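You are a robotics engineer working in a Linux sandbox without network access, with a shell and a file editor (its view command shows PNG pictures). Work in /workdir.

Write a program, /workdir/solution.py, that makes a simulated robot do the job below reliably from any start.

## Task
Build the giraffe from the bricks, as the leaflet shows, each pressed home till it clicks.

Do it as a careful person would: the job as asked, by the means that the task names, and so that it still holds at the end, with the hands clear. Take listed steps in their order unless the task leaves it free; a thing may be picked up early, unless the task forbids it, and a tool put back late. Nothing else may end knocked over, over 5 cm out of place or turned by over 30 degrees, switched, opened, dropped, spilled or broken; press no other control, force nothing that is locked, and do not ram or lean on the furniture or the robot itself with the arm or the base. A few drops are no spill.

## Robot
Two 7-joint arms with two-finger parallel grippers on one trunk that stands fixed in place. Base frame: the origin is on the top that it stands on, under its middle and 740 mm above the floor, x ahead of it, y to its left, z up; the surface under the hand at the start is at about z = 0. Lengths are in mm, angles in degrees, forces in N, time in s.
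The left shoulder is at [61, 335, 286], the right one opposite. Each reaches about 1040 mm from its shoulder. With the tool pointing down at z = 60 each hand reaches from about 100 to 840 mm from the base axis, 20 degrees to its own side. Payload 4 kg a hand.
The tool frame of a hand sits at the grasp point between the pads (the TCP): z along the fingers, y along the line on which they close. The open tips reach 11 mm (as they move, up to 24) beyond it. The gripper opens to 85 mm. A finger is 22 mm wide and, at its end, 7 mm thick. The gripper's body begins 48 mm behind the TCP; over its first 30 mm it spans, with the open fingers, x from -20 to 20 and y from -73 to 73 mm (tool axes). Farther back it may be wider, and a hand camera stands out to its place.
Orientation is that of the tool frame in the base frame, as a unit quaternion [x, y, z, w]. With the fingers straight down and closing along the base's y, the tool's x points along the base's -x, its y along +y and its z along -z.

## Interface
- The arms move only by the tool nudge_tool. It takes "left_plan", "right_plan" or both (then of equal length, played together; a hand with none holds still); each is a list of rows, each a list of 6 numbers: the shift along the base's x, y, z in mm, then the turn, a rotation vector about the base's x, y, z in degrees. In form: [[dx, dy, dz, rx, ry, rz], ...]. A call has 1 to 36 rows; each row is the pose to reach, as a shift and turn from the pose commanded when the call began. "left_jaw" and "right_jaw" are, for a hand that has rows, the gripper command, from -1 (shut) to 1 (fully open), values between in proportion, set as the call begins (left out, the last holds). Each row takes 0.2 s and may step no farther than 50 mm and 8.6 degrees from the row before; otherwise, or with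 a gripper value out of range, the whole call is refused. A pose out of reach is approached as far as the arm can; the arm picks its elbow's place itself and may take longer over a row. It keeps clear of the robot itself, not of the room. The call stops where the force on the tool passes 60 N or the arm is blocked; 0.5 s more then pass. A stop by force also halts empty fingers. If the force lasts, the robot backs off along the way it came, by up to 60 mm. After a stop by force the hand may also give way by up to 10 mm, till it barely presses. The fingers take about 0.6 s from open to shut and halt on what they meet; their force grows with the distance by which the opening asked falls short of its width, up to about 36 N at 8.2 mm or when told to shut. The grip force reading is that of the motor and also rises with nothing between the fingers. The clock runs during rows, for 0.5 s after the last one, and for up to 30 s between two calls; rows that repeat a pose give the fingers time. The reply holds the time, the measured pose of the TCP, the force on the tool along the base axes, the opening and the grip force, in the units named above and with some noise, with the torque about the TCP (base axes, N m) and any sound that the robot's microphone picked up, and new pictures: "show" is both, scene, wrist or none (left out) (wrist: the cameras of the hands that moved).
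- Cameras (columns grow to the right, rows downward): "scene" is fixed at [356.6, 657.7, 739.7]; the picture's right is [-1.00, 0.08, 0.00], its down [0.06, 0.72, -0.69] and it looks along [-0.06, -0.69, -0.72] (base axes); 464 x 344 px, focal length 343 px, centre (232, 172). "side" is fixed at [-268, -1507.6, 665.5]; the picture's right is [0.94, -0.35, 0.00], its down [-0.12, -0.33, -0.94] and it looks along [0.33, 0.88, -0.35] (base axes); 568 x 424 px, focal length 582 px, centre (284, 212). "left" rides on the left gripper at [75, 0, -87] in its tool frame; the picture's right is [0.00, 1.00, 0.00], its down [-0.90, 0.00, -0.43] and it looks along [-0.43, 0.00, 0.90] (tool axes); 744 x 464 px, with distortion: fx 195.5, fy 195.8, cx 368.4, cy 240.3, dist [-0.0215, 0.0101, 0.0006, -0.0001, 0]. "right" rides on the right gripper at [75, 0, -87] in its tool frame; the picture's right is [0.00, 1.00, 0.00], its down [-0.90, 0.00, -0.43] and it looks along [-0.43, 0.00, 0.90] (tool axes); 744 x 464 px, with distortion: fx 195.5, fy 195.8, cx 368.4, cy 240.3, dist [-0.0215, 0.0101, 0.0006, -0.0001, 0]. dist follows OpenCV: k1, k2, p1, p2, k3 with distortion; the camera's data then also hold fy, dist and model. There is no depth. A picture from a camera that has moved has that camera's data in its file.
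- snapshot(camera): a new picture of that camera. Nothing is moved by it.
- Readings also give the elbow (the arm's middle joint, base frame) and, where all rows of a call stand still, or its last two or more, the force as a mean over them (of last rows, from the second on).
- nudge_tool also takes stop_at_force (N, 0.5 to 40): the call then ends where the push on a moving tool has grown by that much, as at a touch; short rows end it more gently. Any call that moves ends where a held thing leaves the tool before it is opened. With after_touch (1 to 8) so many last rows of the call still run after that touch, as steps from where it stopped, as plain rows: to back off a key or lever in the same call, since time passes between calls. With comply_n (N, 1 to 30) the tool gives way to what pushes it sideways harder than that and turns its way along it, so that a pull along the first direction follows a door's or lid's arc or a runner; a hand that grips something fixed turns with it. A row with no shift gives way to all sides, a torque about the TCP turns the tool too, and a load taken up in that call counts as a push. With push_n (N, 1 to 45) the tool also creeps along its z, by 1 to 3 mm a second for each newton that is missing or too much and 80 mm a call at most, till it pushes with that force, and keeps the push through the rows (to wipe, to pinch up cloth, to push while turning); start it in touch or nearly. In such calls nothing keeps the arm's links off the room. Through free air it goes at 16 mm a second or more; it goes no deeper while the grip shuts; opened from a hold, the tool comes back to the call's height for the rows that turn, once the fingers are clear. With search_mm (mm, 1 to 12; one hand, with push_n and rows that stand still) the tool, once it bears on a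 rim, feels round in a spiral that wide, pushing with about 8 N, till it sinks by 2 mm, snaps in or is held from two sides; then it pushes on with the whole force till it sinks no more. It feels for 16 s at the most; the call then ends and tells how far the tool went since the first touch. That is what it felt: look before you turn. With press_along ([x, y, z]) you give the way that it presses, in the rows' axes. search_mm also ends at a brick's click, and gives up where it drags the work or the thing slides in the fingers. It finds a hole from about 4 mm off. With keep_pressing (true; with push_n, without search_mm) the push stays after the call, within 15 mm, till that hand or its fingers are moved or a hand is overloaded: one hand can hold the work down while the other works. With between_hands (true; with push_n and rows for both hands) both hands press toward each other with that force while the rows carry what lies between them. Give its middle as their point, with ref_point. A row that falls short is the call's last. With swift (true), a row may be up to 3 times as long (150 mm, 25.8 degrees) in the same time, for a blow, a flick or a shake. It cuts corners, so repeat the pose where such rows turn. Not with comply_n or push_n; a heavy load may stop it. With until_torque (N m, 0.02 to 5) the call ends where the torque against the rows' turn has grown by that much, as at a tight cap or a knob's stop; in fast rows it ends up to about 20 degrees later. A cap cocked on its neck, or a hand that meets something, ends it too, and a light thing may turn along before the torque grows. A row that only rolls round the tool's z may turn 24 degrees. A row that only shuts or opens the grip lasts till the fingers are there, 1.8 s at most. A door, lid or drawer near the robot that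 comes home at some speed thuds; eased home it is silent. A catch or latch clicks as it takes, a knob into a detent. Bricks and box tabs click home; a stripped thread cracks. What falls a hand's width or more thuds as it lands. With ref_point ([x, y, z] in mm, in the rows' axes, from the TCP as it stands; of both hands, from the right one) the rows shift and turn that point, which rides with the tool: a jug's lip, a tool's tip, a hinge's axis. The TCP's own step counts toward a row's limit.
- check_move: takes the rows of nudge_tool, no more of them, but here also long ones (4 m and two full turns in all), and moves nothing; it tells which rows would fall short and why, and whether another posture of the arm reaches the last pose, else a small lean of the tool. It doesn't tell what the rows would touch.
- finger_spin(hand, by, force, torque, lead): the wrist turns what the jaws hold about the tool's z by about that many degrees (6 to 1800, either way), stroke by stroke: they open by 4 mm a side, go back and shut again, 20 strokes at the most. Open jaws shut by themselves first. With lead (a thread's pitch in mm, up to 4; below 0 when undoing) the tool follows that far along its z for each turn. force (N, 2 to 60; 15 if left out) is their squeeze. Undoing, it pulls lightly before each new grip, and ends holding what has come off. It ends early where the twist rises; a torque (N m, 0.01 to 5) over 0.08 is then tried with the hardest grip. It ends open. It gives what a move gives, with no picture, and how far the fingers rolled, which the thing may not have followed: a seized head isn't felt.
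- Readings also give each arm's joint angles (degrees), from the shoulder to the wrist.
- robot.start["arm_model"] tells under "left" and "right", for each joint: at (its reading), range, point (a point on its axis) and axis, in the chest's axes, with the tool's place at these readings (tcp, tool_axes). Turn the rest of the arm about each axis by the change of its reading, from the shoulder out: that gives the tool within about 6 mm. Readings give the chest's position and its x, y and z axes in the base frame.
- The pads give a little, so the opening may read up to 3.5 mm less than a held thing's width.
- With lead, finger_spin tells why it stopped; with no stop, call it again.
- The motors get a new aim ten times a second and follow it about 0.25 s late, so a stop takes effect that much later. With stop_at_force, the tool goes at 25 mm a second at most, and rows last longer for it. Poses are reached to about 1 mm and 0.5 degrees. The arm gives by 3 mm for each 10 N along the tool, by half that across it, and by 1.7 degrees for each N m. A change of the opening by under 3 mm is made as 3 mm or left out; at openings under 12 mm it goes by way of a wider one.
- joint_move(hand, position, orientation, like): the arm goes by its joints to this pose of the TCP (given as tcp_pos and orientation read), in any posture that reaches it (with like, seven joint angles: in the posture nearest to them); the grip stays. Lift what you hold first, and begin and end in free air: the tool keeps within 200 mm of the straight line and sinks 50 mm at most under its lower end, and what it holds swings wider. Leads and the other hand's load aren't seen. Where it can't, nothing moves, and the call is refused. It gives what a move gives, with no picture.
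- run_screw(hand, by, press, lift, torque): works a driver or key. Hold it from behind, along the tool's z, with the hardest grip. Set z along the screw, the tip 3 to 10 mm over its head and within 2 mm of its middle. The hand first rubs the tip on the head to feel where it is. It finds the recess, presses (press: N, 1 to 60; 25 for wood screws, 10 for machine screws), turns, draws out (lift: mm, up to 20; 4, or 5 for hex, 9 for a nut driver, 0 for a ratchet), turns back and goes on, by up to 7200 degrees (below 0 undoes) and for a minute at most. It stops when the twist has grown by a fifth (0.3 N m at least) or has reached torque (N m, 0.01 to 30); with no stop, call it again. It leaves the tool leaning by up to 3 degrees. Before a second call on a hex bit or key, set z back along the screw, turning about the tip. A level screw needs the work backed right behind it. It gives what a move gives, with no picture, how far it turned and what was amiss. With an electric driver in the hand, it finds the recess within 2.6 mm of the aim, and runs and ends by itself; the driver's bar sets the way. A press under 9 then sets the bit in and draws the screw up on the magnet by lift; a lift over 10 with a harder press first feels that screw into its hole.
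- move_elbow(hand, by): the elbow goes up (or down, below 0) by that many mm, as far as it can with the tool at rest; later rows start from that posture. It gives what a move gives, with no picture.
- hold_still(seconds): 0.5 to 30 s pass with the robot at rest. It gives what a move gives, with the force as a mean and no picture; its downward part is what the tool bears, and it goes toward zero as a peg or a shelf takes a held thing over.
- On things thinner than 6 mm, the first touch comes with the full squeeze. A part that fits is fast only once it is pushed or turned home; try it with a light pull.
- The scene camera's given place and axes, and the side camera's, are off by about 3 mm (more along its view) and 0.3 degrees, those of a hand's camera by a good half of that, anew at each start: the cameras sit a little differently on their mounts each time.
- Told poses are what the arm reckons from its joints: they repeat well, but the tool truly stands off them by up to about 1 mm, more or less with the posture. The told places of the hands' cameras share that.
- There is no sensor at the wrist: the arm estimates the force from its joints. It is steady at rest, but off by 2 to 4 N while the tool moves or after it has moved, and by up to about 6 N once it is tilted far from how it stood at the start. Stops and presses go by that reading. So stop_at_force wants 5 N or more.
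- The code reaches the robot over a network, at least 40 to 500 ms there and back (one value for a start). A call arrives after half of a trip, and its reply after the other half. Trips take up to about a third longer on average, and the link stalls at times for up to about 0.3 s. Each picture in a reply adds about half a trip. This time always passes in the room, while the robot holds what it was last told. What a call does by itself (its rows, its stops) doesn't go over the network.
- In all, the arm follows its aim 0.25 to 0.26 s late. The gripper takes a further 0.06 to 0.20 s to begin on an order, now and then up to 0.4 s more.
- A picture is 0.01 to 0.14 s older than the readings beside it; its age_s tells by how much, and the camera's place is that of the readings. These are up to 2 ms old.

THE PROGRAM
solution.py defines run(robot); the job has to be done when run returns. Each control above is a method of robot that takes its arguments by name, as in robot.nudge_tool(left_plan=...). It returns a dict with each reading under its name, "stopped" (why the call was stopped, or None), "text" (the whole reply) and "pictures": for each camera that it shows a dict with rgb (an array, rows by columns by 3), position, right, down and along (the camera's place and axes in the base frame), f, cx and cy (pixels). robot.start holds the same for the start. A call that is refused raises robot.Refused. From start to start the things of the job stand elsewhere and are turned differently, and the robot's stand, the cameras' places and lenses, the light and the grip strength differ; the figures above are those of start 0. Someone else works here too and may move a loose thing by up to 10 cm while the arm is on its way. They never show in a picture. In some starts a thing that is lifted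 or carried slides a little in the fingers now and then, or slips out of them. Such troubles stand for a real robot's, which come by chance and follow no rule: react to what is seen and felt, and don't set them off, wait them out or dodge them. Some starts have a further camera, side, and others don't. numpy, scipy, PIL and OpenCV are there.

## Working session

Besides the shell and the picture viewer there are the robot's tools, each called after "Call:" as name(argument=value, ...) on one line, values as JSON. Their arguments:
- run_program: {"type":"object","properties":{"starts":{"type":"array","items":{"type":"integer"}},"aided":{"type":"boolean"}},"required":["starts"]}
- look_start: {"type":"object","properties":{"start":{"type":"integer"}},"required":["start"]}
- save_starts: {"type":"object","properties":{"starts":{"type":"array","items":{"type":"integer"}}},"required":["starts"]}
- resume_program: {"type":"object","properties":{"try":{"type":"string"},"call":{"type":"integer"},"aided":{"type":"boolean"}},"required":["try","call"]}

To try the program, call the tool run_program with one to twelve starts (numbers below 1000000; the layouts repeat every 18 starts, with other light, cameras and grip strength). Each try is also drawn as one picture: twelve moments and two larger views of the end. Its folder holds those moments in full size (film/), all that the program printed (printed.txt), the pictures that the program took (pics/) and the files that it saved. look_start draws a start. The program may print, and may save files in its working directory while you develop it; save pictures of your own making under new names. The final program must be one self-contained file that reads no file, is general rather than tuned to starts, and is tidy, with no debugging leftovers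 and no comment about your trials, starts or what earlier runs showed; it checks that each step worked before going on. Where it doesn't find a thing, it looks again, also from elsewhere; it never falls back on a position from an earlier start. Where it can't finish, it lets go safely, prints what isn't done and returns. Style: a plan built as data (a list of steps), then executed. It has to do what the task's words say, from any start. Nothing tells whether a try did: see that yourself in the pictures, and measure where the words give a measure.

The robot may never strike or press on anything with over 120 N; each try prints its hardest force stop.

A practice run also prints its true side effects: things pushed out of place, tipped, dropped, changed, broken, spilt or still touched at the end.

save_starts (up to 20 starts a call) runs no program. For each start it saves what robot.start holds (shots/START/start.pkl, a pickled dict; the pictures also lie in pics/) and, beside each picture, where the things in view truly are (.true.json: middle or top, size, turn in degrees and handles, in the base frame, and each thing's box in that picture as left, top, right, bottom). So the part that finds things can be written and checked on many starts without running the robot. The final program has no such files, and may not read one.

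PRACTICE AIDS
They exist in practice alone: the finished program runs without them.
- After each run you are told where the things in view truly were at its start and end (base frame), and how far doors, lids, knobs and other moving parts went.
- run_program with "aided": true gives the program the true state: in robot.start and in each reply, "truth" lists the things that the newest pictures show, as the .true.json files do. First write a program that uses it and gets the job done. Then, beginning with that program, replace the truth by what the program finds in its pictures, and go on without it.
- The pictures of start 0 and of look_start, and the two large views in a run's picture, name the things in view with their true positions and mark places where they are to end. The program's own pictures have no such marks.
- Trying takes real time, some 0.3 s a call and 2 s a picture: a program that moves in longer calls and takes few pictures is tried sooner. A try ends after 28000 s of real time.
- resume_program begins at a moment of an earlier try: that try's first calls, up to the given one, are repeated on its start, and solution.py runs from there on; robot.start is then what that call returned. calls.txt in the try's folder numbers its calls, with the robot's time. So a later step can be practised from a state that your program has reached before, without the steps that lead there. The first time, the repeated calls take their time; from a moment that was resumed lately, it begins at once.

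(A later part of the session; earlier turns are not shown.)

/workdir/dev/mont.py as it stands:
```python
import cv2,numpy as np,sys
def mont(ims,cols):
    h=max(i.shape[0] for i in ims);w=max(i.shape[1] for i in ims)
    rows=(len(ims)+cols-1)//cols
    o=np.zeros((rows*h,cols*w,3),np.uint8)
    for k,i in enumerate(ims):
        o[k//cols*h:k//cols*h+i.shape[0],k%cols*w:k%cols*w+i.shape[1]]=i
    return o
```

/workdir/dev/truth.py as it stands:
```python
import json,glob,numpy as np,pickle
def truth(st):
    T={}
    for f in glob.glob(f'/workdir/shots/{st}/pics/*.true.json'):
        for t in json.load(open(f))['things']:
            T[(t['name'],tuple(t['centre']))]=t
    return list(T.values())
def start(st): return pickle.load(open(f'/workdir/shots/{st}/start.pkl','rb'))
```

Call:
run_program(starts=[0], aided=true)

```text
start 0: the program ran to its end; ended at 23 s after 14 calls; force stops 0; side effects: none; picture: runs/003_start0/film.png
truly, at the start (base frame, mm): green base plate middle [260.0, 13.0, 5.0], turned 87.0 degrees; brown two-by-two brick middle [369.0, 5.0, 12.0], turned -170.0 degrees; brown two-by-two brick middle [410.0, 87.0, 12.0], turned 101.0 degrees; light green two-by-two brick middle [425.0, 339.0, 12.0], turned -22.0 degrees; yellow two-by-two brick middle [421.0, -106.0, 12.0], turned -155.0 degrees; yellow two-by-two brick middle [256.0, 255.0, 12.0], turned -152.0 degrees; light green two-by-two sloped brick middle [366.0, -262.0, 12.0], turned 142.0 degrees; yellow two-by-six brick middle [133.0, 110.0, 12.0], turned 30.0 degrees; yellow two-by-two sloped brick middle [268.0, -125.0, 12.0], turned -74.0 degrees; orange two-by-two brick middle [259.0, -215.0, 12.0], turned 76.0 degrees; yellow two-by-two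 brick middle [404.0, 261.0, 12.0], turned -3.0 degrees; orange two-by-two brick middle [101.0, -57.0, 12.0], turned 17.0 degrees; yellow two-by-two brick middle [325.0, -324.0, 12.0], turned -80.0 degrees; orange two-by-two brick middle [350.0, 110.0, 12.0], turned -73.0 degrees; yellow two-by-four brick middle [218.0, -393.0, 12.0], turned -42.0 degrees; brown two-by-two sloped brick middle [459.0, 190.0, 12.0], turned 172.0 degrees
truly, at the end (base frame, mm): green base plate middle [262.0, 16.0, 5.0], turned 87.0 degrees; brown two-by-two brick middle [262.0, 16.0, 18.0], turned 177.0 degrees; brown two-by-two brick middle [410.0, 87.0, 12.0], turned 101.0 degrees; light green two-by-two brick middle [425.0, 339.0, 12.0], turned -22.0 degrees; yellow two-by-two brick middle [421.0, -106.0, 12.0], turned -155.0 degrees; yellow two-by-two brick middle [256.0, 255.0, 12.0], turned -152.0 degrees; light green two-by-two sloped brick middle [366.0, -262.0, 12.0], turned 142.0 degrees; yellow two-by-six brick middle [133.0, 110.0, 12.0], turned 30.0 degrees; yellow two-by-two sloped brick middle [268.0, -125.0, 12.0], turned -74.0 degrees; orange two-by-two brick middle [259.0, -215.0, 12.0], turned 76.0 degrees; yellow two-by-two brick middle [404.0, 261.0, 12.0], turned -3.0 degrees; orange two-by-two brick middle [101.0, -57.0, 12.0], turned 17.0 degrees; yellow two-by-two brick middle [325.0, -324.0, 12.0], turned -80.0 degrees; orange two-by-two brick middle [350.0, 110.0, 12.0], turned -73.0 degrees; yellow two-by-four brick middle [218.0, -393.0, 12.0], turned -42.0 degrees; brown two-by-two sloped brick middle [459.0, 190.0, 12.0], turned 172.0 degrees
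 -0.02, 0.14] w=31.6 gf=35.9 J=[46.7, 35.2, -15.0, 119.1, 18.7, 28.0, 107.1] stopped=None [] {}
press t=19.2 p=[261.2, 16.2, 36.4] q=[0.028, 1.0, 0.0, 0.001] F=[-0.2, 1.4, 1.3] T=[-0.12, -0.1, 0.11] w=31.6 gf=36.0 J=[46.5, 36.1, -14.8, 119.9, 20.1, 26.3, 106.4] stopped=stopped in row 5 (left hand): it sank and bears again, or is held from two sides; the commanded pose is now the measured one ['the left tool went since the first touch: [1.1, 3.5, -3.1]', 'heard: click', 'stopped in row 5 (left hand): it sank and bears again, or is held from two sides; the commanded pose is now the measured one'] {'the left tool went since the first touch': [1.1, 3.5, -3.1], 'heard': 'click', 'stopped in row 5 (left hand)': 'it sank and bears again, or is held from two sides; the commanded pose is now the measured one'}
time: 19.2
left_tcp_pos: [261.2, 16.2, 36.4]
left_orientation: [0.028, 1.0, 0.0, 0.001]
left_wrist_force: [-0.2, 1.4, 1.3]
left_mean force: [-0.23, 0.77, 9.21]
left_torque: [-0.12, -0.1, 0.11]
left_grip_width: 31.6
left_gripper_force: 36.0
left_joint angles: [46.5, 36.1, -14.8, 119.9, 20.1, 26.3, 106.4]
left_elbow: [233.9, 155.1, 627.0]
right_tcp_pos: [460.6, -288.5, 319.7]
right_orientation: [-0.001, 1.0, -0.001, 0.0]
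right_wrist_force: [0.1, -0.1, 0.0]
right_mean force: [0.13, 0.07, -0.07]
right_torque: [0.02, 0.01, -0.02]
right_grip_width: 85.3
right_gripper_force: 0.0
right_joint angles: [-42.5, 34.6, -83.1, 87.5, 34.4, 88.2, 139.7]
right_elbow: [225.0, -496.1, 636.0]
left joints allow a turn about the tool's z of: [110.0, -360.0]
the left tool went since the first touch: [1.1, 3.5, -3.1]
chest position: [0.2, 0.0, 285.8]
chest axes: [[1.0, 0.0, 0.0], [0.0, 1.0, 0.0], [0.0, 0.0, 1.0]]
heard: click
stopped in row 5 (left hand): it sank and bears again, or is held from two sides; the commanded pose is now the measured one
[{'name': 'green base plate', 'centre': [261.0, 17.0, 5.0], 'size': [192.0, 96.0, 11.0], 'yaw': 87.0, 'tilt': 0, 'foot_top_z': [0.0, 11.0]}, {'name': 'brown two-by-two brick', 'centre': [261.0, 17.0, 18.0], 'size': [32.0, 32.0, 23.0], 'yaw': 177.0, 'tilt': 0, 'foot_top_z': [6.0, 30.0]}]
open t=20.9 p=[261.4, 16.0, 36.3] q=[0.028, 1.0, 0.0, 0.002] F=[0.0, 1.2, 0.7] T=[-0.13, -0.03, 0.1] w=51.7 gf=0.1 J=[46.5, 36.1, -14.8, 119.9, 20.2, 26.3, 106.4] stopped=None [] {}
up t=22.4 p=[261.6, 16.3, 86.9] q=[0.028, 1.0, 0.0, 0.002] F=[1.6, 0.3, 0.1] T=[0.0, 0.25, 0.0] w=51.7 gf=0.1 J=[42.8, 29.7, -19.5, 117.7, 17.0, 35.1, 109.2] stopped=None [] {}
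```

```bash
cd /workdir; head -11 runs/003_start0/printed.txt | cut -c1-900; cat runs/003_start0/calls.txt; python3 -c "
import sys;sys.path.insert(0,'dev')
from mont import *
import pickle
o=pickle.load(open('runs/003_start0/out.pkl','rb'))
ims=[cv2.resize(r['pictures']['left']['rgb'][100:380,220:520,::-1],None,fx=1.6,fy=1.6,interpolation=cv2.INTER_CUBIC) for n,r in o if r['pictures']]
cv2.imwrite('view/a.png',mont(ims,3))
"
```

```text
[120, 200, 30] {'stopped': None, 'text': 'left hand would fall short: row 1 (row 1: joint 4 at its end (1 is at the shoulder); short by 106.0 mm and 0.0 degrees; no clear posture reaches the last pose from here; it does with the tool turned by [0.0, 30.0, 0.0] degrees about the base axes)', 'left hand would fall short': 'row 1 (row 1: joint 4 at its end (1 is at the shoulder); short by 106.0 mm and 0.0 degrees; no clear posture reaches the last pose from here; it does with the tool turned by [0.0, 30.0, 0.0] degrees about the base axes)', 'truth': [{'name': 'green base plate', 'centre': [260.0, 13.0, 5.0], 'size': [192.0, 96.0, 11.0], 'yaw': 87.0, 'tilt': 0, 'foot_top_z': [0.0, 11.0]}, {'name': 'brown two-by-two brick', 'centre': [369.0, 5.0, 12.0], 'size': [32.0, 32.0, 23.0], 'yaw': -170.0, 'tilt': 0, 'foot_top_z': [0.0, 23.0]}, {'name': 'brown two-by-two brick', 'centre': [410.0, 87.0,
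[218, -393, 30] {'stopped': None, 'text': 'left hand would fall short: row 1 (row 1: joint 4 at its end (1 is at the shoulder); short by 7.0 mm and 0.0 degrees; no clear posture reaches the last pose from here; it does with the tool turned by [-15.0, 0.0, 0.0] degrees about the base axes)', 'left hand would fall short': 'row 1 (row 1: joint 4 at its end (1 is at the shoulder); short by 7.0 mm and 0.0 degrees; no clear posture reaches the last pose from here; it does with the tool turned by [-15.0, 0.0, 0.0] degrees about the base axes)', 'truth': [{'name': 'green base plate', 'centre': [260.0, 13.0, 5.0], 'size': [192.0, 96.0, 11.0], 'yaw': 87.0, 'tilt': 0, 'foot_top_z': [0.0, 11.0]}, {'name': 'brown two-by-two brick', 'centre': [369.0, 5.0, 12.0], 'size': [32.0, 32.0, 23.0], 'yaw': -170.0, 'tilt': 0, 'foot_top_z': [0.0, 23.0]}, {'name': 'brown two-by-two brick', 'centre': [410.0, 87.0, 
[57, 85, 30] {'stopped': None, 'text': 'every row is in reach', 'every row is in reach': '', 'truth': [{'name': 'green base plate', 'centre': [260.0, 13.0, 5.0], 'size': [192.0, 96.0, 11.0], 'yaw': 87.0, 'tilt': 0, 'foot_top_z': [0.0, 11.0]}, {'name': 'brown two-by-two brick', 'centre': [369.0, 5.0, 12.0], 'size': [32.0, 32.0, 23.0], 'yaw': -170.0, 'tilt': 0, 'foot_top_z': [0.0, 23.0]}, {'name': 'brown two-by-two brick', 'centre': [410.0, 87.0, 12.0], 'size': [32.0, 32.0, 23.0], 'yaw': 101.0, 'tilt': 0, 'foot_top_z': [0.0, 23.0]}, {'name': 'light green two-by-two brick', 'centre': [425.0, 339.0, 12.0], 'size': [32.0, 32.0, 23.0], 'yaw': -22.0, 'tilt': 0, 'foot_top_z': [0.0, 23.0]}, {'name': 'yellow two-by-two brick', 'centre': [421.0, -106.0, 12.0], 'size': [32.0, 32.0, 23.0], 'yaw': -155.0, 'tilt': 0, 'foot_top_z': [0.0, 23.0]}, {'name': 'yellow two-by-two brick', 'centre': [256.0, 255.
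[260, 330, 30] {'stopped': None, 'text': 'left hand would fall short: row 1 (row 1: joint 4 at its end (1 is at the shoulder); short by 44.0 mm and 0.0 degrees; no clear posture reaches the last pose from here; it does with the tool turned by [-11.0, 11.0, 0.0] degrees about the base axes)', 'left hand would fall short': 'row 1 (row 1: joint 4 at its end (1 is at the shoulder); short by 44.0 mm and 0.0 degrees; no clear posture reaches the last pose from here; it does with the tool turned by [-11.0, 11.0, 0.0] degrees about the base axes)', 'truth': [{'name': 'green base plate', 'centre': [260.0, 13.0, 5.0], 'size': [192.0, 96.0, 11.0], 'yaw': 87.0, 'tilt': 0, 'foot_top_z': [0.0, 11.0]}, {'name': 'brown two-by-two brick', 'centre': [369.0, 5.0, 12.0], 'size': [32.0, 32.0, 23.0], 'yaw': -170.0, 'tilt': 0, 'foot_top_z': [0.0, 23.0]}, {'name': 'brown two-by-two brick', 'centre': [410.0, 87.
jm t=3.4 p=[368.6, 4.9, 99.9] q=[-0.087, 0.996, 0.002, 0.001] F=[0.4, 0.8, 0.0] T=[-0.05, 0.03, 0.14] w=85.3 gf=0.0 J=[36.4, 34.6, -14.8, 102.5, 12.2, 44.5, 112.5] stopped=None [] {}
look t=4.8 p=[368.8, 5.3, 69.7] q=[-0.088, 0.996, 0.002, 0.001] F=[0.5, 0.4, -0.1] T=[-0.16, 0.05, 0.05] w=55.1 gf=0.0 J=[37.0, 37.7, -14.0, 104.0, 13.6, 40.0, 111.2] stopped=None [] {}
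down t=6.5 p=[369.2, 5.1, 30.1] q=[-0.088, 0.996, 0.002, 0.001] F=[0.6, 0.3, 1.4] T=[-0.04, 0.05, 0.03] w=55.1 gf=0.0 J=[37.9, 42.2, -12.7, 105.3, 15.5, 34.3, 109.6] stopped=None [] {}
close t=8.6 p=[369.3, 5.1, 30.3] q=[-0.089, 0.996, 0.002, 0.001] F=[0.7, 0.3, 1.4] T=[-0.03, 0.05, 0.03] w=31.6 gf=35.5 J=[37.9, 42.1, -12.7, 105.3, 15.4, 34.3, 109.6] stopped=None [] {}
lift t=9.8 p=[368.8, 5.1, 69.9] q=[-0.089, 0.996, 0.002, 0.001] F=[0.7, -0.3, 0.9] T=[0.11, 0.06, 0.01] w=31.6 gf=35.1 J=[36.5, 37.8, -14.8, 103.9, 14.3, 40.2, 110.6] stopped=None [] {}
over t=11.7 p=[260.0, 13.0, 60.0] q=[0.025, 1.0, 0.001, 0.0] F=[0.1, 0.3, 1.1] T=[0.02, 0.03, 0.0] w=31.6 gf=35.9 J=[45.8, 33.1, -16.2, 118.5, 17.5, 30.8, 108.2] stopped=None [] {}
near t=13.3 p=[260.1, 13.0, 44.1] q=[0.025, 1.0, 0.001, 0.0] F=[0.2, 1.7, 1.2] T=[-0.16, -0.02, 0.14] w=31.6 gf=35.9 J=[46.7, 35.2, -15.0, 119.1, 18.7, 28.0, 107.1] stopped=None [] {}
1 0.2 s check_move
2 0.4 s check_move
3 0.7 s check_move
4 1.0 s check_move
5 3.4 s joint_move
6 4.8 s nudge_tool
7 6.5 s nudge_tool
8 8.6 s nudge_tool
9 9.8 s nudge_tool
10 11.7 s nudge_tool
11 13.3 s nudge_tool
12 19.2 s nudge_tool
13 20.9 s nudge_tool
14 22.4 s nudge_tool
```

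View /workdir/view/a.png

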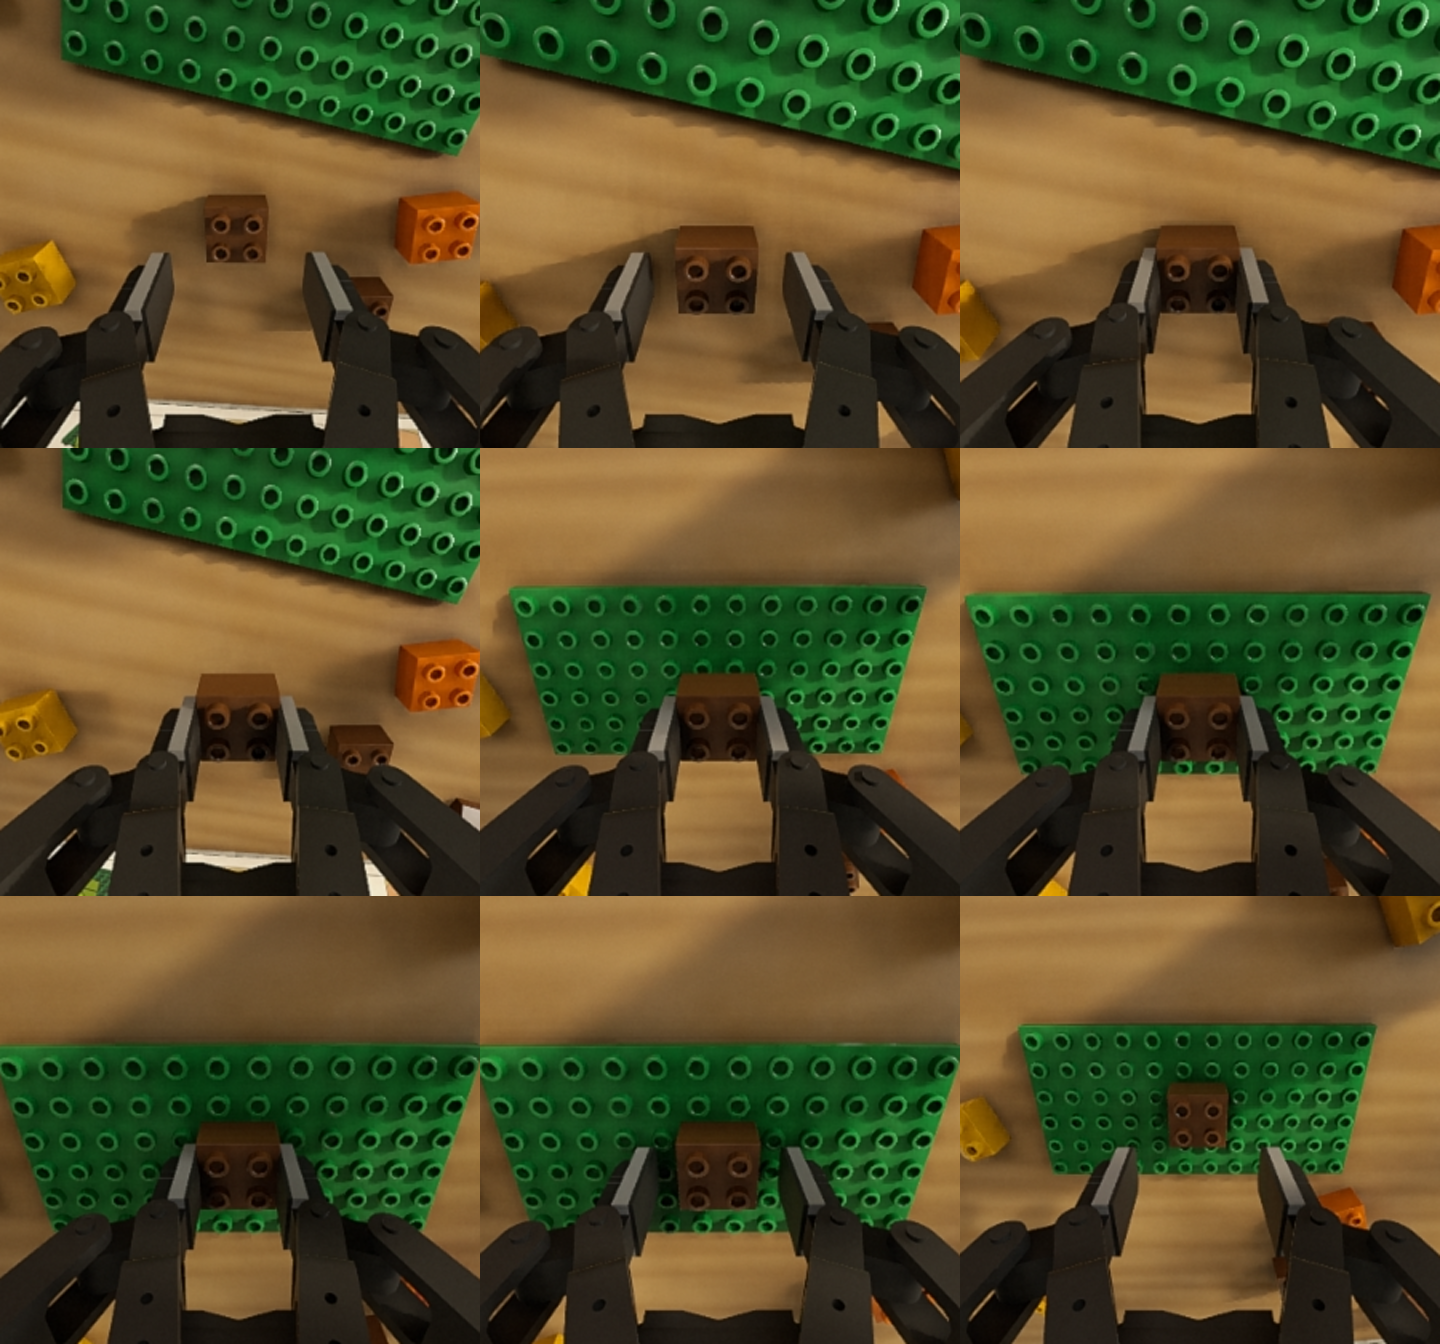

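```bash
cd /workdir; cat > dev/t1.py <<'E'
import sys;sys.path.insert(0,'dev')
from mont import *
from truth import *
from scipy.spatial.transform import Rotation as Rot
s=start(0)
def fk(m,q,s):
    R=np.eye(3);t=np.zeros(3)
    for i in range(7):
        a=np.array(m['axis'][i]);a=a/np.linalg.norm(a);p=np.array(m['point'][i])
        Ri=Rot.from_rotvec(a*np.radians(q[i]-m['at'][i])).as_matrix()
        t=t+R@(p-Ri@p);R=R@Ri
    return R@np.array(m['tcp'])+t+s['chest position'],R@np.array(m['tool_axes']).T
for f in ['runs/002_start0/out.pkl','runs/003_start0/out.pkl']:
  for r in pickle.load(open(f,'rb'))[::3]:
    if isinstance(r,tuple): r=r[1]
    p,R=fk(s['arm_model']['left'],r['left_joint angles'],s)
    c=r['pictures'].get('left')
    print((p-r['left_tcp_pos']).round(1),(Rot.from_matrix(R)*Rot.from_quat(r['left_orientation']).inv()).as_rotvec(degrees=True).round(2), c and (R.T@(c['position']-r['left_tcp_pos'])).round(2), c and (R.T@c['along']).round(4))
for st in range(0,18,3):
  s=start(st)
  for h in ('left','right'):
    c=s['pictures'][h];R=Rot.from_quat(s[h+'_orientation']).as_matrix()
    print(st,(R.T@(c['position']-s[h+'_tcp_pos'])).round(2),(R.T@c['along']).round(4),(R.T@c['right']).round(4))
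z=lambda f,x0,y0,x1,y1,k:cv2.resize(cv2.imread(f)[y0:y1,x0:x1],None,fx=k,fy=k,interpolation=cv2.INTER_LANCZOS4)
cv2.imwrite('view/a.png',mont([z('shots/1/pics/000_scene.png',120,0,300,180,2.6),z('shots/11/pics/000_scene.png',270,0,450,180,2.6),z('shots/1/pics/000_scene.png',270,0,450,180,2.6),z('shots/3/pics/000_scene.png',0,164,180,344,2.6),z('shots/6/pics/000_scene.png',80,20,340,300,1.67),z('shots/0/pics/000_side.png',60,0,450,320,1.2)],3))
E
python3 dev/t1.py
```

```text
[ 0.  -0.5  0.4] [ 0.09  0.01 -0.07] [ 7.577e+01  1.000e-02 -8.759e+01] [-0.4289  0.0021  0.9034]
[ 0.  -0.2 -0. ] [0.12 0.08 0.01] [ 75.59   0.35 -87.18] [-4.297e-01  8.000e-04  9.030e-01]
[-0.1  0.1 -0. ] [0.04 0.08 0.02] [ 75.86   0.47 -87.48] [-4.297e-01  6.000e-04  9.029e-01]
[-0.1 -0.6  0.4] [-0.11  0.   -0.02] [ 75.84   0.32 -87.38] [-0.4299  0.0018  0.9029]
[ 0.6 -0.1  0.1] [-0.09 -0.01  0.07] None None
[-0.2 -0.5  0.2] [-0.14  0.02 -0.03] [ 75.78   0.56 -87.02] [-0.4294  0.0016  0.9031]
[0.4 0.2 0.1] [ 0.01 -0.01  0.06] [ 76.     0.46 -87.21] [-4.290e-01  3.000e-04  9.032e-01]
[0.3 0.3 0.1] [-0.03  0.03  0.09] [ 76.02   0.21 -87.16] [-4.296e-01  6.000e-04  9.030e-01]
0 [ 75.8    0.25 -87.3 ] [-4.295e-01  7.000e-04  9.031e-01] [ 5.e-04  1.e+00 -5.e-04]
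0 [ 75.2   -0.52 -87.  ] [-0.429   0.0011  0.9033] [-2.0e-04  1.0e+00 -1.5e-03]
3 [ 75.48   0.45 -87.45] [-0.4315  0.0014  0.9021] [ 1.2e-03  1.0e+00 -9.0e-04]
3 [ 75.33  -0.5  -87.25] [-4.299e-01  7.000e-04  9.030e-01] [ 8.e-04  1.e+00 -4.e-04]
6 [ 75.3   0.4 -87.2] [-4.317e-01  1.000e-04  9.020e-01] [4.e-04 1.e+00 2.e-04]
6 [ 75.2   0.  -87.3] [-4.319e-01  1.000e-04  9.019e-01] [ 0.e+00  1.e+00 -1.e-04]
9 [ 75.5   -0.77 -87.4 ] [-4.305e-01  3.000e-04  9.026e-01] [ 5.e-04  1.e+00 -0.e+00]
9 [ 74.9  -0.5 -87. ] [-0.4306  0.      0.9026] [-4.e-04  1.e+00 -2.e-04]
12 [ 74.7   -0.22 -87.5 ] [-0.4305  0.001   0.9026] [ 5.e-04  1.e+00 -8.e-04]
12 [ 74.63   0.32 -87.25] [-4.303e-01  4.000e-04  9.027e-01] [ 0.0011  1.     -0.    ]
15 [ 75.32   0.32 -87.65] [-0.4287 -0.0016  0.9035] [-0.0017  1.      0.001 ]
15 [ 75.6   0.  -86.8] [-0.4301 -0.0031  0.9028] [-0.0031  1.      0.0019]
```

View /workdir/view/a.png

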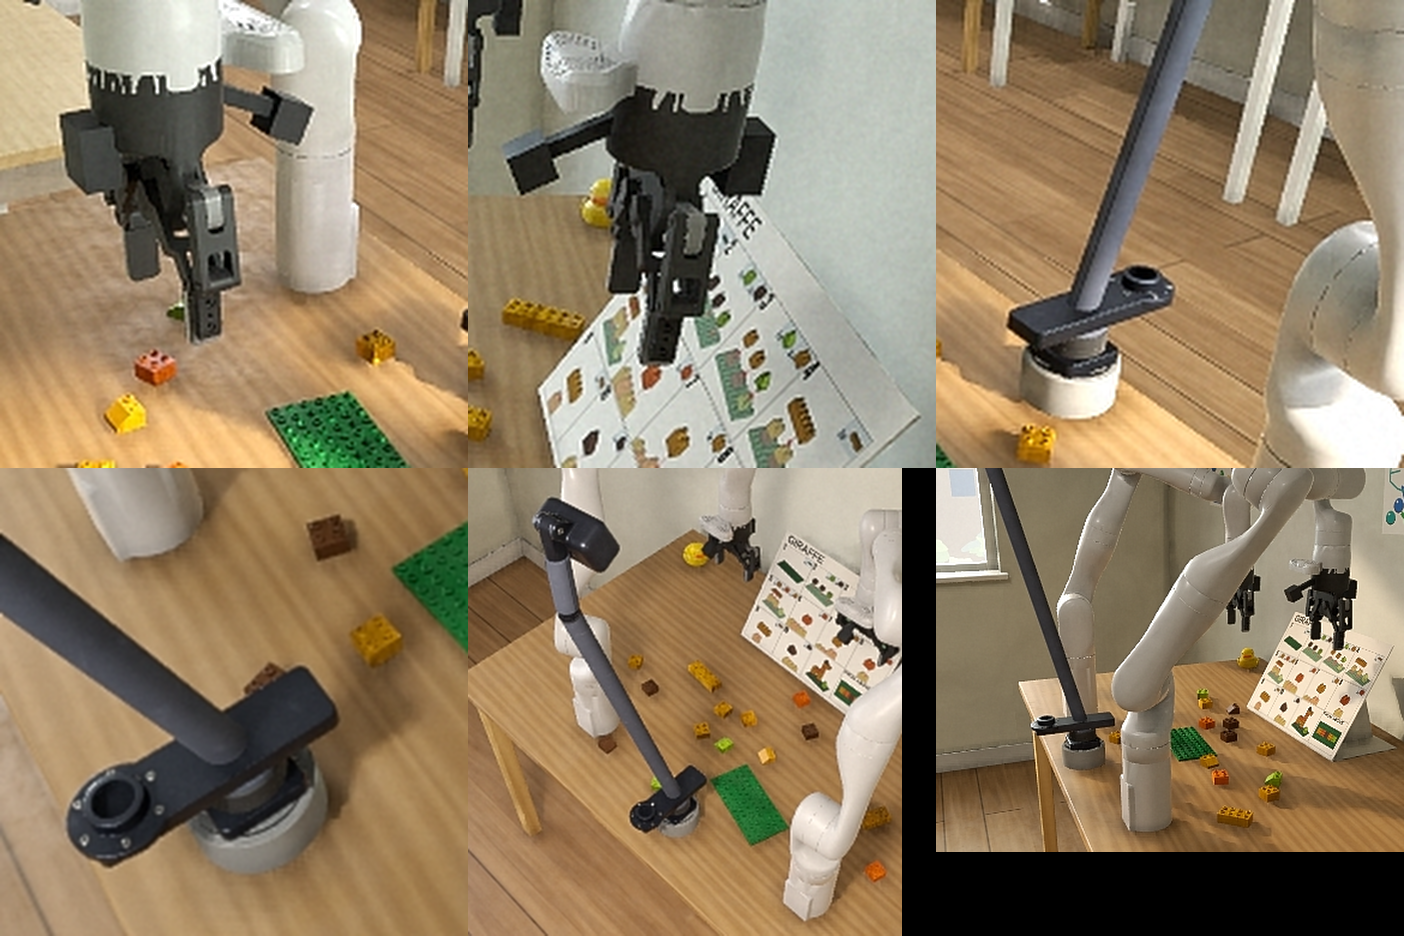

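```bash
cd /workdir; cat > dev/t2.py <<'E'
import sys;sys.path.insert(0,'dev')
from mont import *
from truth import *
from scipy.spatial.transform import Rotation as Rot
def ray(p,u,v):
    d=p['right']*(u-p['cx'])/p['f']+p['down']*(v-p['cy'])/p['f']+p['along'];return p['position'],d/np.linalg.norm(d)
def hity(p,u,v,y=0):
    o,d=ray(p,u,v);return (o+d*(y-o[1])/d[1]).round()
P=start(0)['pictures']['side']
for n,(u,v) in dict(foot=(150,297),footl=(128,288),footr=(170,288),br_l=(95,257),br_r=(178,250),pole0=(143,248),pole1=(58,0)).items():
    print(n,hity(P,60+u/1.2,v/1.2))
# views of tools in their own frame
ims=[]
for st,h in [(11,'right'),(0,'left'),(4,'left'),(12,'left'),(2,'left'),(14,'left'),(15,'left'),(5,'left')]:
    s=start(st);p=s['pictures']['scene'];R=Rot.from_quat(s[h+'_orientation']).as_matrix();t=np.array(s[h+'_tcp_pos'])
    o=R.T@(p['position']-t)
    k=1.5
    a,b=np.meshgrid(np.arange(-130,130,1/k),np.arange(-270,40,1/k))
    X=np.stack([a,0*a,b],-1) if abs(o[1])>abs(o[0]) else np.stack([0*a,a,b],-1)
    W=X@R.T+t-p['position'];z=W@p['along']
    u=(W@p['right']/z*p['f']+p['cx']-.5).astype('f4');v=(W@p['down']/z*p['f']+p['cy']-.5).astype('f4')
    im=cv2.remap(p['rgb'][...,::-1].copy(),u,v,cv2.INTER_CUBIC)
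    for x in range(-100,101,50): cv2.line(im,(int((x+130)*k),0),(int((x+130)*k),999),(0,0,255),1)
    for x in range(-250,41,50): cv2.line(im,(0,int((x+270)*k)),(999,int((x+270)*k)),(0,0,255),1)
    cv2.putText(im,str(o.round()),(0,20),0,.6,(255,0,0),2)
    ims.append(im)
cv2.imwrite('view/a.png',mont(ims,4))
E
python3 dev/t2.py
```

```text
foot [ 2. -0. -8.]
footl [-47.   0.  23.]
footr [51.  0.  8.]
br_l [-115.    0.  109.]
br_r [ 75.   0. 101.]
pole0 [ -6.   0. 116.]
pole1 [-140.    0.  650.]
```

View /workdir/view/a.png

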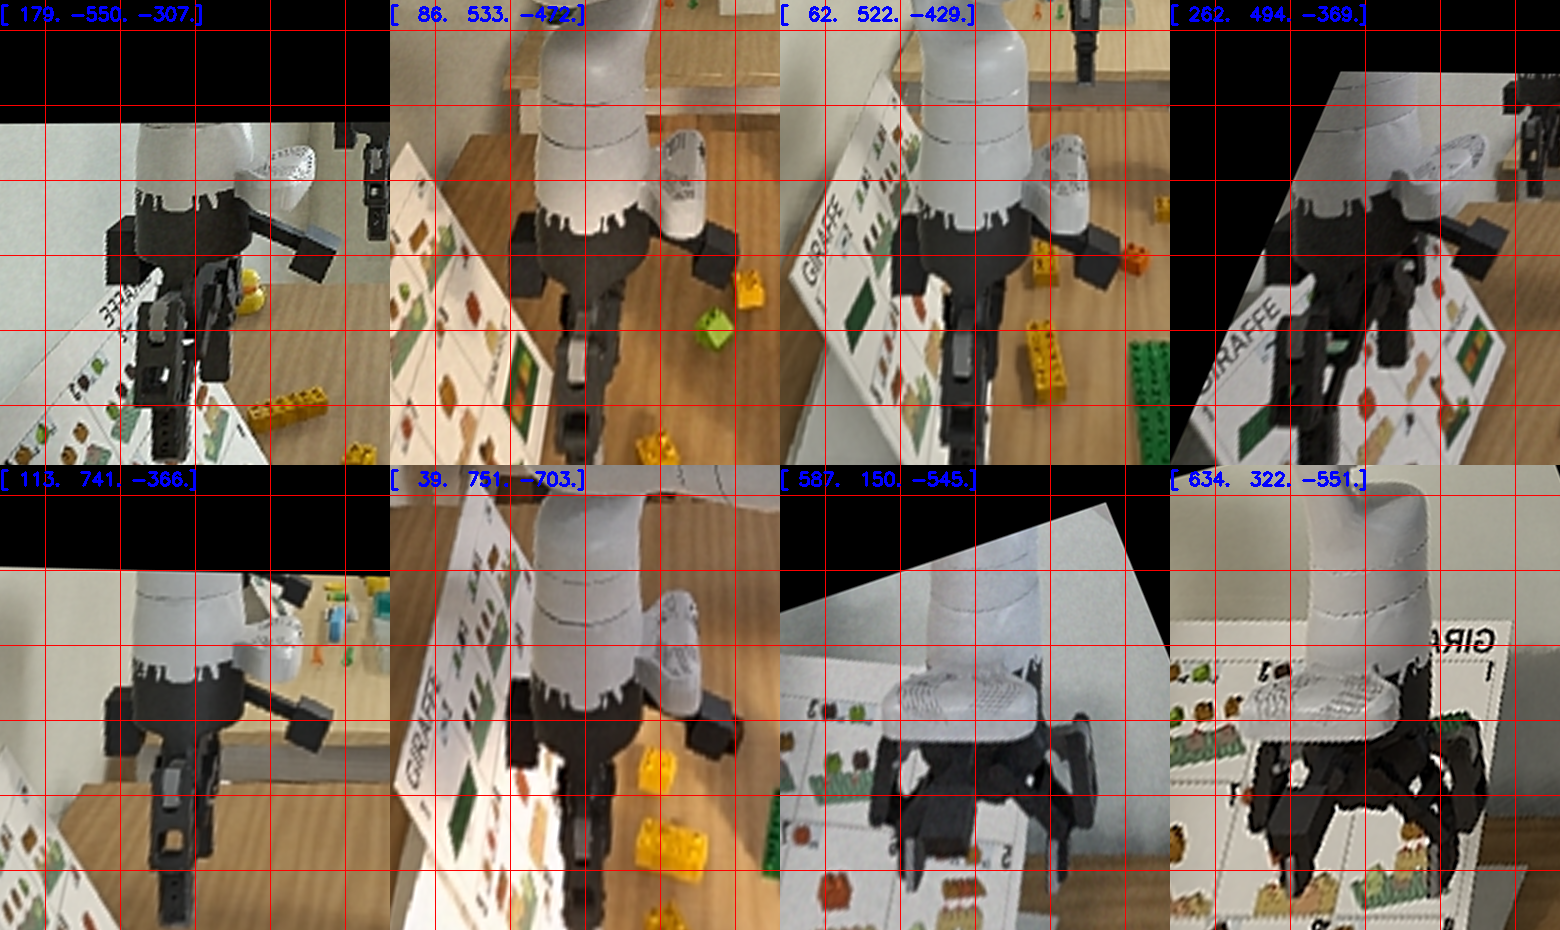

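```bash
cd /workdir; mkdir -p parts; cat > parts/00_head.py <<'E'
"""Build the leaflet's giraffe on the base plate.

The job is the list PLAN. For each brick in it the robot looks, picks the brick up, lines it up
with the studs by the hand camera, presses it home and checks the seat.
Lengths are in mm, angles in degrees, forces in N.
"""
import itertools
from dataclasses import dataclass, field, replace
from functools import lru_cache

import cv2
import numpy as np
from scipy.spatial.transform import Rotation

E
cat > parts/10_geom.py <<'E'
# ---------------------------------------------------------------------------------------------
# Geometry
# ---------------------------------------------------------------------------------------------

UP = np.array([0.0, 0.0, 1.0])


def unit(v):
    v = np.asarray(v, float)
    return v / np.maximum(np.linalg.norm(v, axis=-1, keepdims=True), 1e-9)


def turn(axis, degrees):
    """Rotation matrix about the x, y or z axis."""
    return Rotation.from_euler(axis, degrees, degrees=True).as_matrix()


def rotvec(matrix):
    return Rotation.from_matrix(matrix).as_rotvec(degrees=True)


@dataclass(frozen=True, eq=False)
class Pose:
    """A rigid placement: position p and rotation matrix R."""
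    p: np.ndarray
    R: np.ndarray

    @staticmethod
    def flat(x, y, z=0.0, yaw=0.0):
        return Pose(np.array([x, y, z], float), turn('z', yaw))

    def __matmul__(self, other):
        return Pose(self.p + self.R @ other.p, self.R @ other.R)

    def inverse(self):
        return Pose(-self.R.T @ self.p, self.R.T)

    def apply(self, points):
        return np.asarray(points, float) @ self.R.T + self.p

    def shifted(self, by):
        return Pose(self.p + by, self.R)

    def towards(self, other, share):
        step = Rotation.from_rotvec(share * rotvec(other.R @ self.R.T), degrees=True).as_matrix()
        return Pose(self.p + share * (other.p - self.p), step @ self.R)

    @property
    def yaw(self):
        return float(np.degrees(np.arctan2(self.R[1, 0], self.R[0, 0])))


def tool_down(yaw, pitch=0.0):
    """Fingers down; the hand looks along yaw and its fingers lean that way by pitch."""
    return turn('z', yaw) @ turn('y', 180.0 - pitch)


def gap(a, b):
    """Distance between two places on the table."""
    return float(np.hypot(a[0] - b[0], a[1] - b[1]))


@dataclass(eq=False)
class Box:
    pose: Pose
    half: np.ndarray

    def distance(self, points):
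        over = np.abs((points - self.pose.p) @ self.pose.R) - self.half
        return np.linalg.norm(np.maximum(over, 0), axis=-1) + np.minimum(over.max(-1), 0)


@dataclass(eq=False)
class Capsule:
    a: np.ndarray
    b: np.ndarray
    radius: float

    def distance(self, points):
        axis, offset = np.subtract(self.b, self.a), points - self.a
        share = np.clip((offset * axis).sum(-1) / (axis * axis).sum(-1), 0, 1)
        return np.linalg.norm(offset - share[..., None] * axis, axis=-1) - self.radius


E
cat > parts/20_kin.py <<'E'
# ---------------------------------------------------------------------------------------------
# The robot's body: kinematics, clearance, routes
# ---------------------------------------------------------------------------------------------

TRUNK = [Capsule((0, 0, -20), (0, 0, 15), 52), Capsule((0, 0, 0), (0, 0, 100), 38),
         Box(Pose.flat(-25, 0, 103), np.array([100, 30, 18])),
         Capsule((-5, 0, 115), (-145, 0, 660), 22), Capsule((-140, 0, 660), (-90, 0, 850), 75)]

# Balls (x, y, z, radius) in the tool frame that cover the hand behind the fingers.
HAND_BALLS = np.array(
    [(0, 0, z, 42) for z in range(-280, -119, 32)]
    + [(0, 0, -100, 36), (0, -18, -72, 26), (0, 18, -72, 26), (-43, 0, -96, 22), (-43, 0, -116, 22),
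       (55, 0, -116, 14), (82, -9, -100, 21), (82, 9, -100, 21),
       (58, -30, -156, 24), (58, 0, -156, 24), (58, 30, -156, 24)], float)
JOINT_MARGIN = np.array([6, 6, 6, 4, 6, 5, 5])


def tip_reach(opening):
    """How far the finger tips stand beyond the TCP; they swing on a link as they close."""
    return float(np.sqrt(57.0 ** 2 - (opening / 2 - 5) ** 2) - 32.5)


def finger_balls(opening):
    y, z = opening / 2, tip_reach(opening)
    one = ([(x, y + 3.5, z - 4, 4.5) for x in (-7.5, 0, 7.5)]
           + [(x, y + 4, z - back, 6) for x in (-6, 6) for back in (13, 23, 33)]
           + [(x, y + 14, z - 46, 14) for x in (-6, 6)]
           + [(0, y / 2 + 32, z - 64, 21), (0, y / 2 + 28, -72, 21)])
    return np.array(one + [(x, -y, z, r) for x, y, z, r in one], float)


class Chain:
    """Kinematics of one arm, for many postures at once."""

    def __init__(self, model, chest):
        self.at = np.array(model['at'])
        self.low, self.high = np.array(model['range']).T + np.outer([1, -1], JOINT_MARGIN)
        self.points = chest.apply(model['point'])
        self.axes = unit(model['axis']) @ chest.R.T
        self.tool = chest @ Pose(np.array(model['tcp']),
                                 Rotation.from_matrix(np.array(model['tool_axes']).T).as_matrix())
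        self.foot = self.points[0] * [1, 1, 0]
        self.column = Capsule(self.foot, self.foot + UP * self.points[1, 2], 50)

    def forward(self, q):
        """Joint places, joint axes, TCP places and tool rotations of the postures q."""
        angles = np.radians(np.atleast_2d(q) - self.at)
        count = len(angles)
        rot, shift = np.tile(np.eye(3), (count, 1, 1)), np.zeros((count, 3))
        points, axes = np.empty((2, count, 7, 3))
        for i, (point, axis) in enumerate(zip(self.points, self.axes)):
            points[:, i], axes[:, i] = rot @ point + shift, rot @ axis
            cross, angle = np.cross(np.eye(3), axis), angles[:, i, None, None]
            rot = rot @ (np.eye(3) + np.sin(angle) * cross + (1 - np.cos(angle)) * (cross @ cross))
            shift = points[:, i] - rot @ point
        return points, axes, rot @ self.tool.p + shift, rot @ self.tool.R

    def pose(self, q):
        _, _, place, rot = self.forward(q)
        return Pose(place[0], rot[0])

    def solve(self, places, rots, seeds, keep_swivel=False, rounds=40):
        """Postures near the seeds that reach the poses, and which of them do."""
        q, lever = np.array(seeds, float), 250.0
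        for _ in range(rounds):
            points, axes, place, rot = self.forward(q)
            twist = Rotation.from_matrix(rots @ rot.transpose(0, 2, 1)).as_rotvec()
            error = np.hstack([places - place, lever * twist])
            reached = np.linalg.norm(error, axis=1) < 0.3
            if reached.all():
                break
            jac = np.concatenate([np.cross(axes, place[:, None] - points), lever * axes], 2)
            if keep_swivel:
                jac[:, 2] = 0
            normal = jac.transpose(0, 2, 1) @ jac + 50 * np.eye(6)
            step = np.degrees(jac @ np.linalg.solve(normal, error[..., None]))[..., 0]
            q += step / np.maximum(1, np.abs(step).max(1, keepdims=True) / 20)
            q[:, 3] = np.clip(q[:, 3], self.low[3], self.high[3])
            if keep_swivel:
                q = (q + 180) % 360 - 180
        return q, reached & ((q >= self.low) & (q <= self.high)).all(1)

    def postures(self, pose):
        """The elbow-up postures that reach a pose, the plainest first."""
        wrist = pose.apply(self.tool.inverse().apply(self.points[5]))
        span = np.linalg.norm(wrist - self.points[1])
        if not 235 < span < 740:
            return []
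        heading = np.degrees(np.arctan2(*(wrist - self.foot)[1::-1])) * self.axes[0, 2]
        seeds = np.array([(heading, span / 12, swivel, 200 - span / 4.2, 0, bend, 0)
                          for swivel in (0, 25, -25) for bend in (45, -45)])
        _, axes, _, rot = self.forward(seeds)
        side = rot[:, :, 1]
        seeds[:, 6] = np.degrees(np.arctan2((np.cross(side, pose.R[:, 1]) * axes[:, 6]).sum(1),
                                            side @ pose.R[:, 1]))
        q, good = self.solve(pose.p, pose.R, seeds, keep_swivel=True)
        found = []
        for one in sorted(q[good], key=self.strain):
            if all(np.abs(one - other).max() > 5 for other in found):
                found.append(one)
        return found

    def strain(self, q):
        """How awkward a posture is: twisted, or near the ends of its joints."""
        room = np.minimum(q - self.low, self.high - q)
        return abs(q[2]) / 25 + abs(q[4]) / 60 + (np.maximum(0, 1 - room / 14) ** 2).sum() * 3

    def follow(self, q, poses):
        """Postures along a short way of the tool, or None where a joint runs out."""
        way, good = self.solve(np.array([pose.p for pose in poses]),
                               np.array([pose.R for pose in poses]), [q] * len(poses), rounds=15)
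        return way if good.all() else None

    def capsules(self, q):
        """The arm as an obstacle to the other one."""
        (points,), _, (place,), (rot,) = self.forward(q)
        return [self.column, Capsule(points[1], points[3], 62), Capsule(points[3], points[5], 55),
                Capsule(points[5], place - 140 * rot[:, 2], 50),
                Capsule(place - 120 * rot[:, 2], place - 60 * rot[:, 2], 105)]

    def clearance(self, q, tool_balls, obstacles):
        """For each posture, the free space round the arm and round each of the tool's balls."""
        points, _, place, rot = self.forward(q)
        shares = np.linspace(0, 1, 7)[:, None]
        upper = points[:, None, 1] + shares[2:] * (points[:, None, 3] - points[:, None, 1])
        fore = points[:, None, 3] + shares[1:] * (points[:, None, 5] - points[:, None, 3])
        hand = place[:, None] + tool_balls[:, :3] @ rot.transpose(0, 2, 1)
        centres = np.concatenate([upper, fore, hand], 1)
        radii = np.r_[[60] * 5, [52] * 6, tool_balls[:, 3]]
        free = centres[..., 2].copy()
        for obstacle in obstacles:
            free = np.minimum(free, obstacle.distance(centres))
        own = np.minimum(self.column.distance(hand),
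                         Capsule(points[:, None, 1], points[:, None, 3], 55).distance(hand))
        free[:, 11:] = np.minimum(free[:, 11:], own)
        return free - radii

    def route(self, start, goal, tool_balls, obstacles, rng):
        """Waypoints of a free way through joint space, or None."""
        ends = self.clearance(np.array([start, goal]), tool_balls, obstacles)
        needed = np.minimum(ends.min(0) - 3, 25)

        def line(a, b):
            return np.linspace(a, b, int(np.abs(a - b).max() / 2) + 3)

        def free(a, b):
            return all((self.clearance(q, tool_balls, obstacles) >= needed).all()
                       for q in (line(a, b)[::6], line(a, b)))

        def near(q):
            spread = rng.uniform(0.2, 1.5) * np.array([25, 25, 8, 25, 15, 25, 30])
            lean_back = np.array([0, -0.6, 0, 0, 0, 0, 0])
            return np.clip(q + spread * (rng.normal(size=7) + lean_back), self.low, self.high)

        def length(way):
            return np.abs(np.diff(way, axis=0)).max(1).sum()

        if free(start, goal):
            return [goal]
        ways, outs, ins = [], [], []
        for attempt in range(400):
            via = near(start + rng.uniform() * (goal - start))
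            leaves, arrives = free(start, via), free(via, goal)
            if leaves and arrives:
                ways.append([start, via, goal])
            elif leaves:
                outs.append(via)
                ways += [[start, via, other, goal] for other in ins[-4:] if free(via, other)]
            elif arrives:
                ins.append(via)
                ways += [[start, other, via, goal] for other in outs[-4:] if free(other, via)]
            if len(ways) >= 8 or (ways and attempt > 60):
                break
        return min(ways, key=length)[1:] if ways else None

    def split(self, start, goal):
        """Cut a joint move into pieces along which the tool stays near a straight line."""
        _, _, places, _ = self.forward(np.linspace(start, goal, 15))
        stray = Capsule(places[0], places[-1] + 1e-3, 0).distance(places).max()
        sink = min(places[0, 2], places[-1, 2]) - places[:, 2].min()
        if stray < 150 and sink < 35:
            return [goal]
        middle = (start + goal) / 2
        return self.split(start, middle) + self.split(middle, goal)


E
cat > dev/load.py <<'E'
import glob,sys
def source(upto=99,extra=''):
    return ''.join(open(f).read() for f in sorted(glob.glob('/workdir/parts/*.py')) if int(f.split('/')[-1][:2])<=upto)+extra
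def load(g,upto=99):
    src=source(upto)
    open('/workdir/dev/_all.py','w').write(src)
    import importlib
    m=importlib.import_module('_all')
    g.update({k:v for k,v in vars(m).items() if not k.startswith('__')})
    return m
E
cat > dev/t3.py <<'E'
import sys,time;sys.path.insert(0,'dev')
from load import *;load(globals())
from truth import *
for st in range(18):
    s=start(st);chest=Pose(np.array(s['chest position']),np.array(s['chest axes']).T)
    ch={h:Chain(s['arm_model'][h],chest) for h in ('left','right')}
    park=np.array([0,-10,0,50,0,60,0.])
    T=truth(st);res=[];t0=time.time()
    for t in T:
        c=t['centre'];best=None;vert=''
        if 'plate' in t['name']:
            ok=''
            for h in ch:
                n=0
                for u,z in [(-64,37),(64,37),(0,230),(-64,130)]:
                  for k in (0,180):
                    P=Pose.flat(c[0],c[1],0,t['yaw'])
                    n+=bool(ch[h].postures(Pose(P.apply([u,0,z]),tool_down(t['yaw']+k))))
                ok+=f'{h[0]}{n}'
            res.append(ok);continue
        ks=(0,1,2,3) if t['name'].endswith('two brick') else (0,2)
        for pitch in (0,10,-10,20,-20,30,-30,40,-40,50,-50):
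            for h in ch:
                o='left' if h=='right' else 'right'
                obs=TRUNK+ch[o].capsules(park)
                for k in ks:
                    R=tool_down(t['yaw']+90*k,pitch)
                    P=Pose(np.array([c[0],c[1],11])-R[:,2]*17.5,R)
                    for q in ch[h].postures(P):
                        way=ch[h].follow(q,[P.shifted(-55*unit(R[:,2]-UP))])
                        if way is None: continue
                        cl=ch[h].clearance(np.vstack([q,way]),np.vstack([HAND_BALLS,finger_balls(44)]),obs)
                        if cl[:,:11+len(HAND_BALLS)].min()>6 and cl.min()>-1:
                            best=best or f'{h[0]}{pitch}'
            if best: break
        if best not in('l0','r0'): res.append((t['name'][-12:-6],c[:2],best))
    print(st,round(time.time()-t0,1),res)
E
python3 dev/t3.py
```

```text
0 1.3 ['l8r8', ('by-two', [101.0, -57.0], 'l10'), ('y-four', [218.0, -393.0], 'l-10')]
1 1.6 ['l8r8', ('by-two', [286.0, 394.0], 'l10'), ('by-two', [95.0, 67.0], 'r20'), ('by-two', [27.0, 237.0], 'r20')]
2 1.3 ['l8r8', ('by-two', [84.0, 60.0], 'l20')]
3 1.5 ['l8r8', ('by-two', [57.0, 85.0], 'r10'), ('by-two', [183.0, 418.0], 'r10'), ('sloped', [132.0, -268.0], 'r-50')]
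4 1.4 ['l8r8', ('by-two', [288.0, 373.0], 'l10'), ('sloped', [144.0, -10.0], 'l10'), ('sloped', [103.0, 47.0], 'l20'), ('by-two', [92.0, 243.0], 'r10')]
5 1.5 ['l8r4', ('by-two', [126.0, -259.0], 'l20'), ('by-two', [134.0, -34.0], 'l10')]
6 1.2 ['l8r3', ('by-two', [242.0, 407.0], 'r10'), ('by-two', [197.0, -395.0], 'l10'), ('sloped', [20.0, 257.0], 'r20')]
7 1.6 ['l8r6', ('by-two', [109.0, 17.0], 'l20'), ('by-six', [181.0, 387.0], 'l30')]
8 1.1 ['l8r8']
9 1.2 ['l8r6', ('by-two', [162.0, -290.0], 'l10'), ('by-two', [190.0, -410.0], 'r30')]
10 1.3 ['l8r8', ('sloped', [777.0, -86.0], 'r10'), ('by-two', [714.0, -6.0], 'l10')]
11 1.1 ['l8r8', ('by-two', [279.0, -371.0], 'l10')]
12 1.3 ['l8r8', ('by-two', [122.0, 262.0], 'r20'), ('sloped', [142.0, 32.0], 'l10'), ('by-two', [136.0, 410.0], 'r10'), ('y-four', [293.0, -390.0], 'l10')]
13 1.2 ['l8r8', ('by-two', [218.0, 381.0], 'r10')]
14 0.9 ['l8r8', ('sloped', [149.0, 530.0], 'l20'), ('by-two', [105.0, 421.0], 'l30')]
15 1.2 ['l8r8']
16 1.0 ['l8r8', ('by-two', [742.0, -1.0], 'l10'), ('by-six', [900.0, 1.0], 'l40')]
17 1.0 ['l8r8', ('by-two', [839.0, -155.0], 'r20'), ('by-two', [778.0, 46.0], 'l10'), ('sloped', [759.0, -102.0], 'r10'), ('by-two', [782.0, 156.0], 'l10'), ('by-two', [135.0, 25.0], 'l10')]
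```

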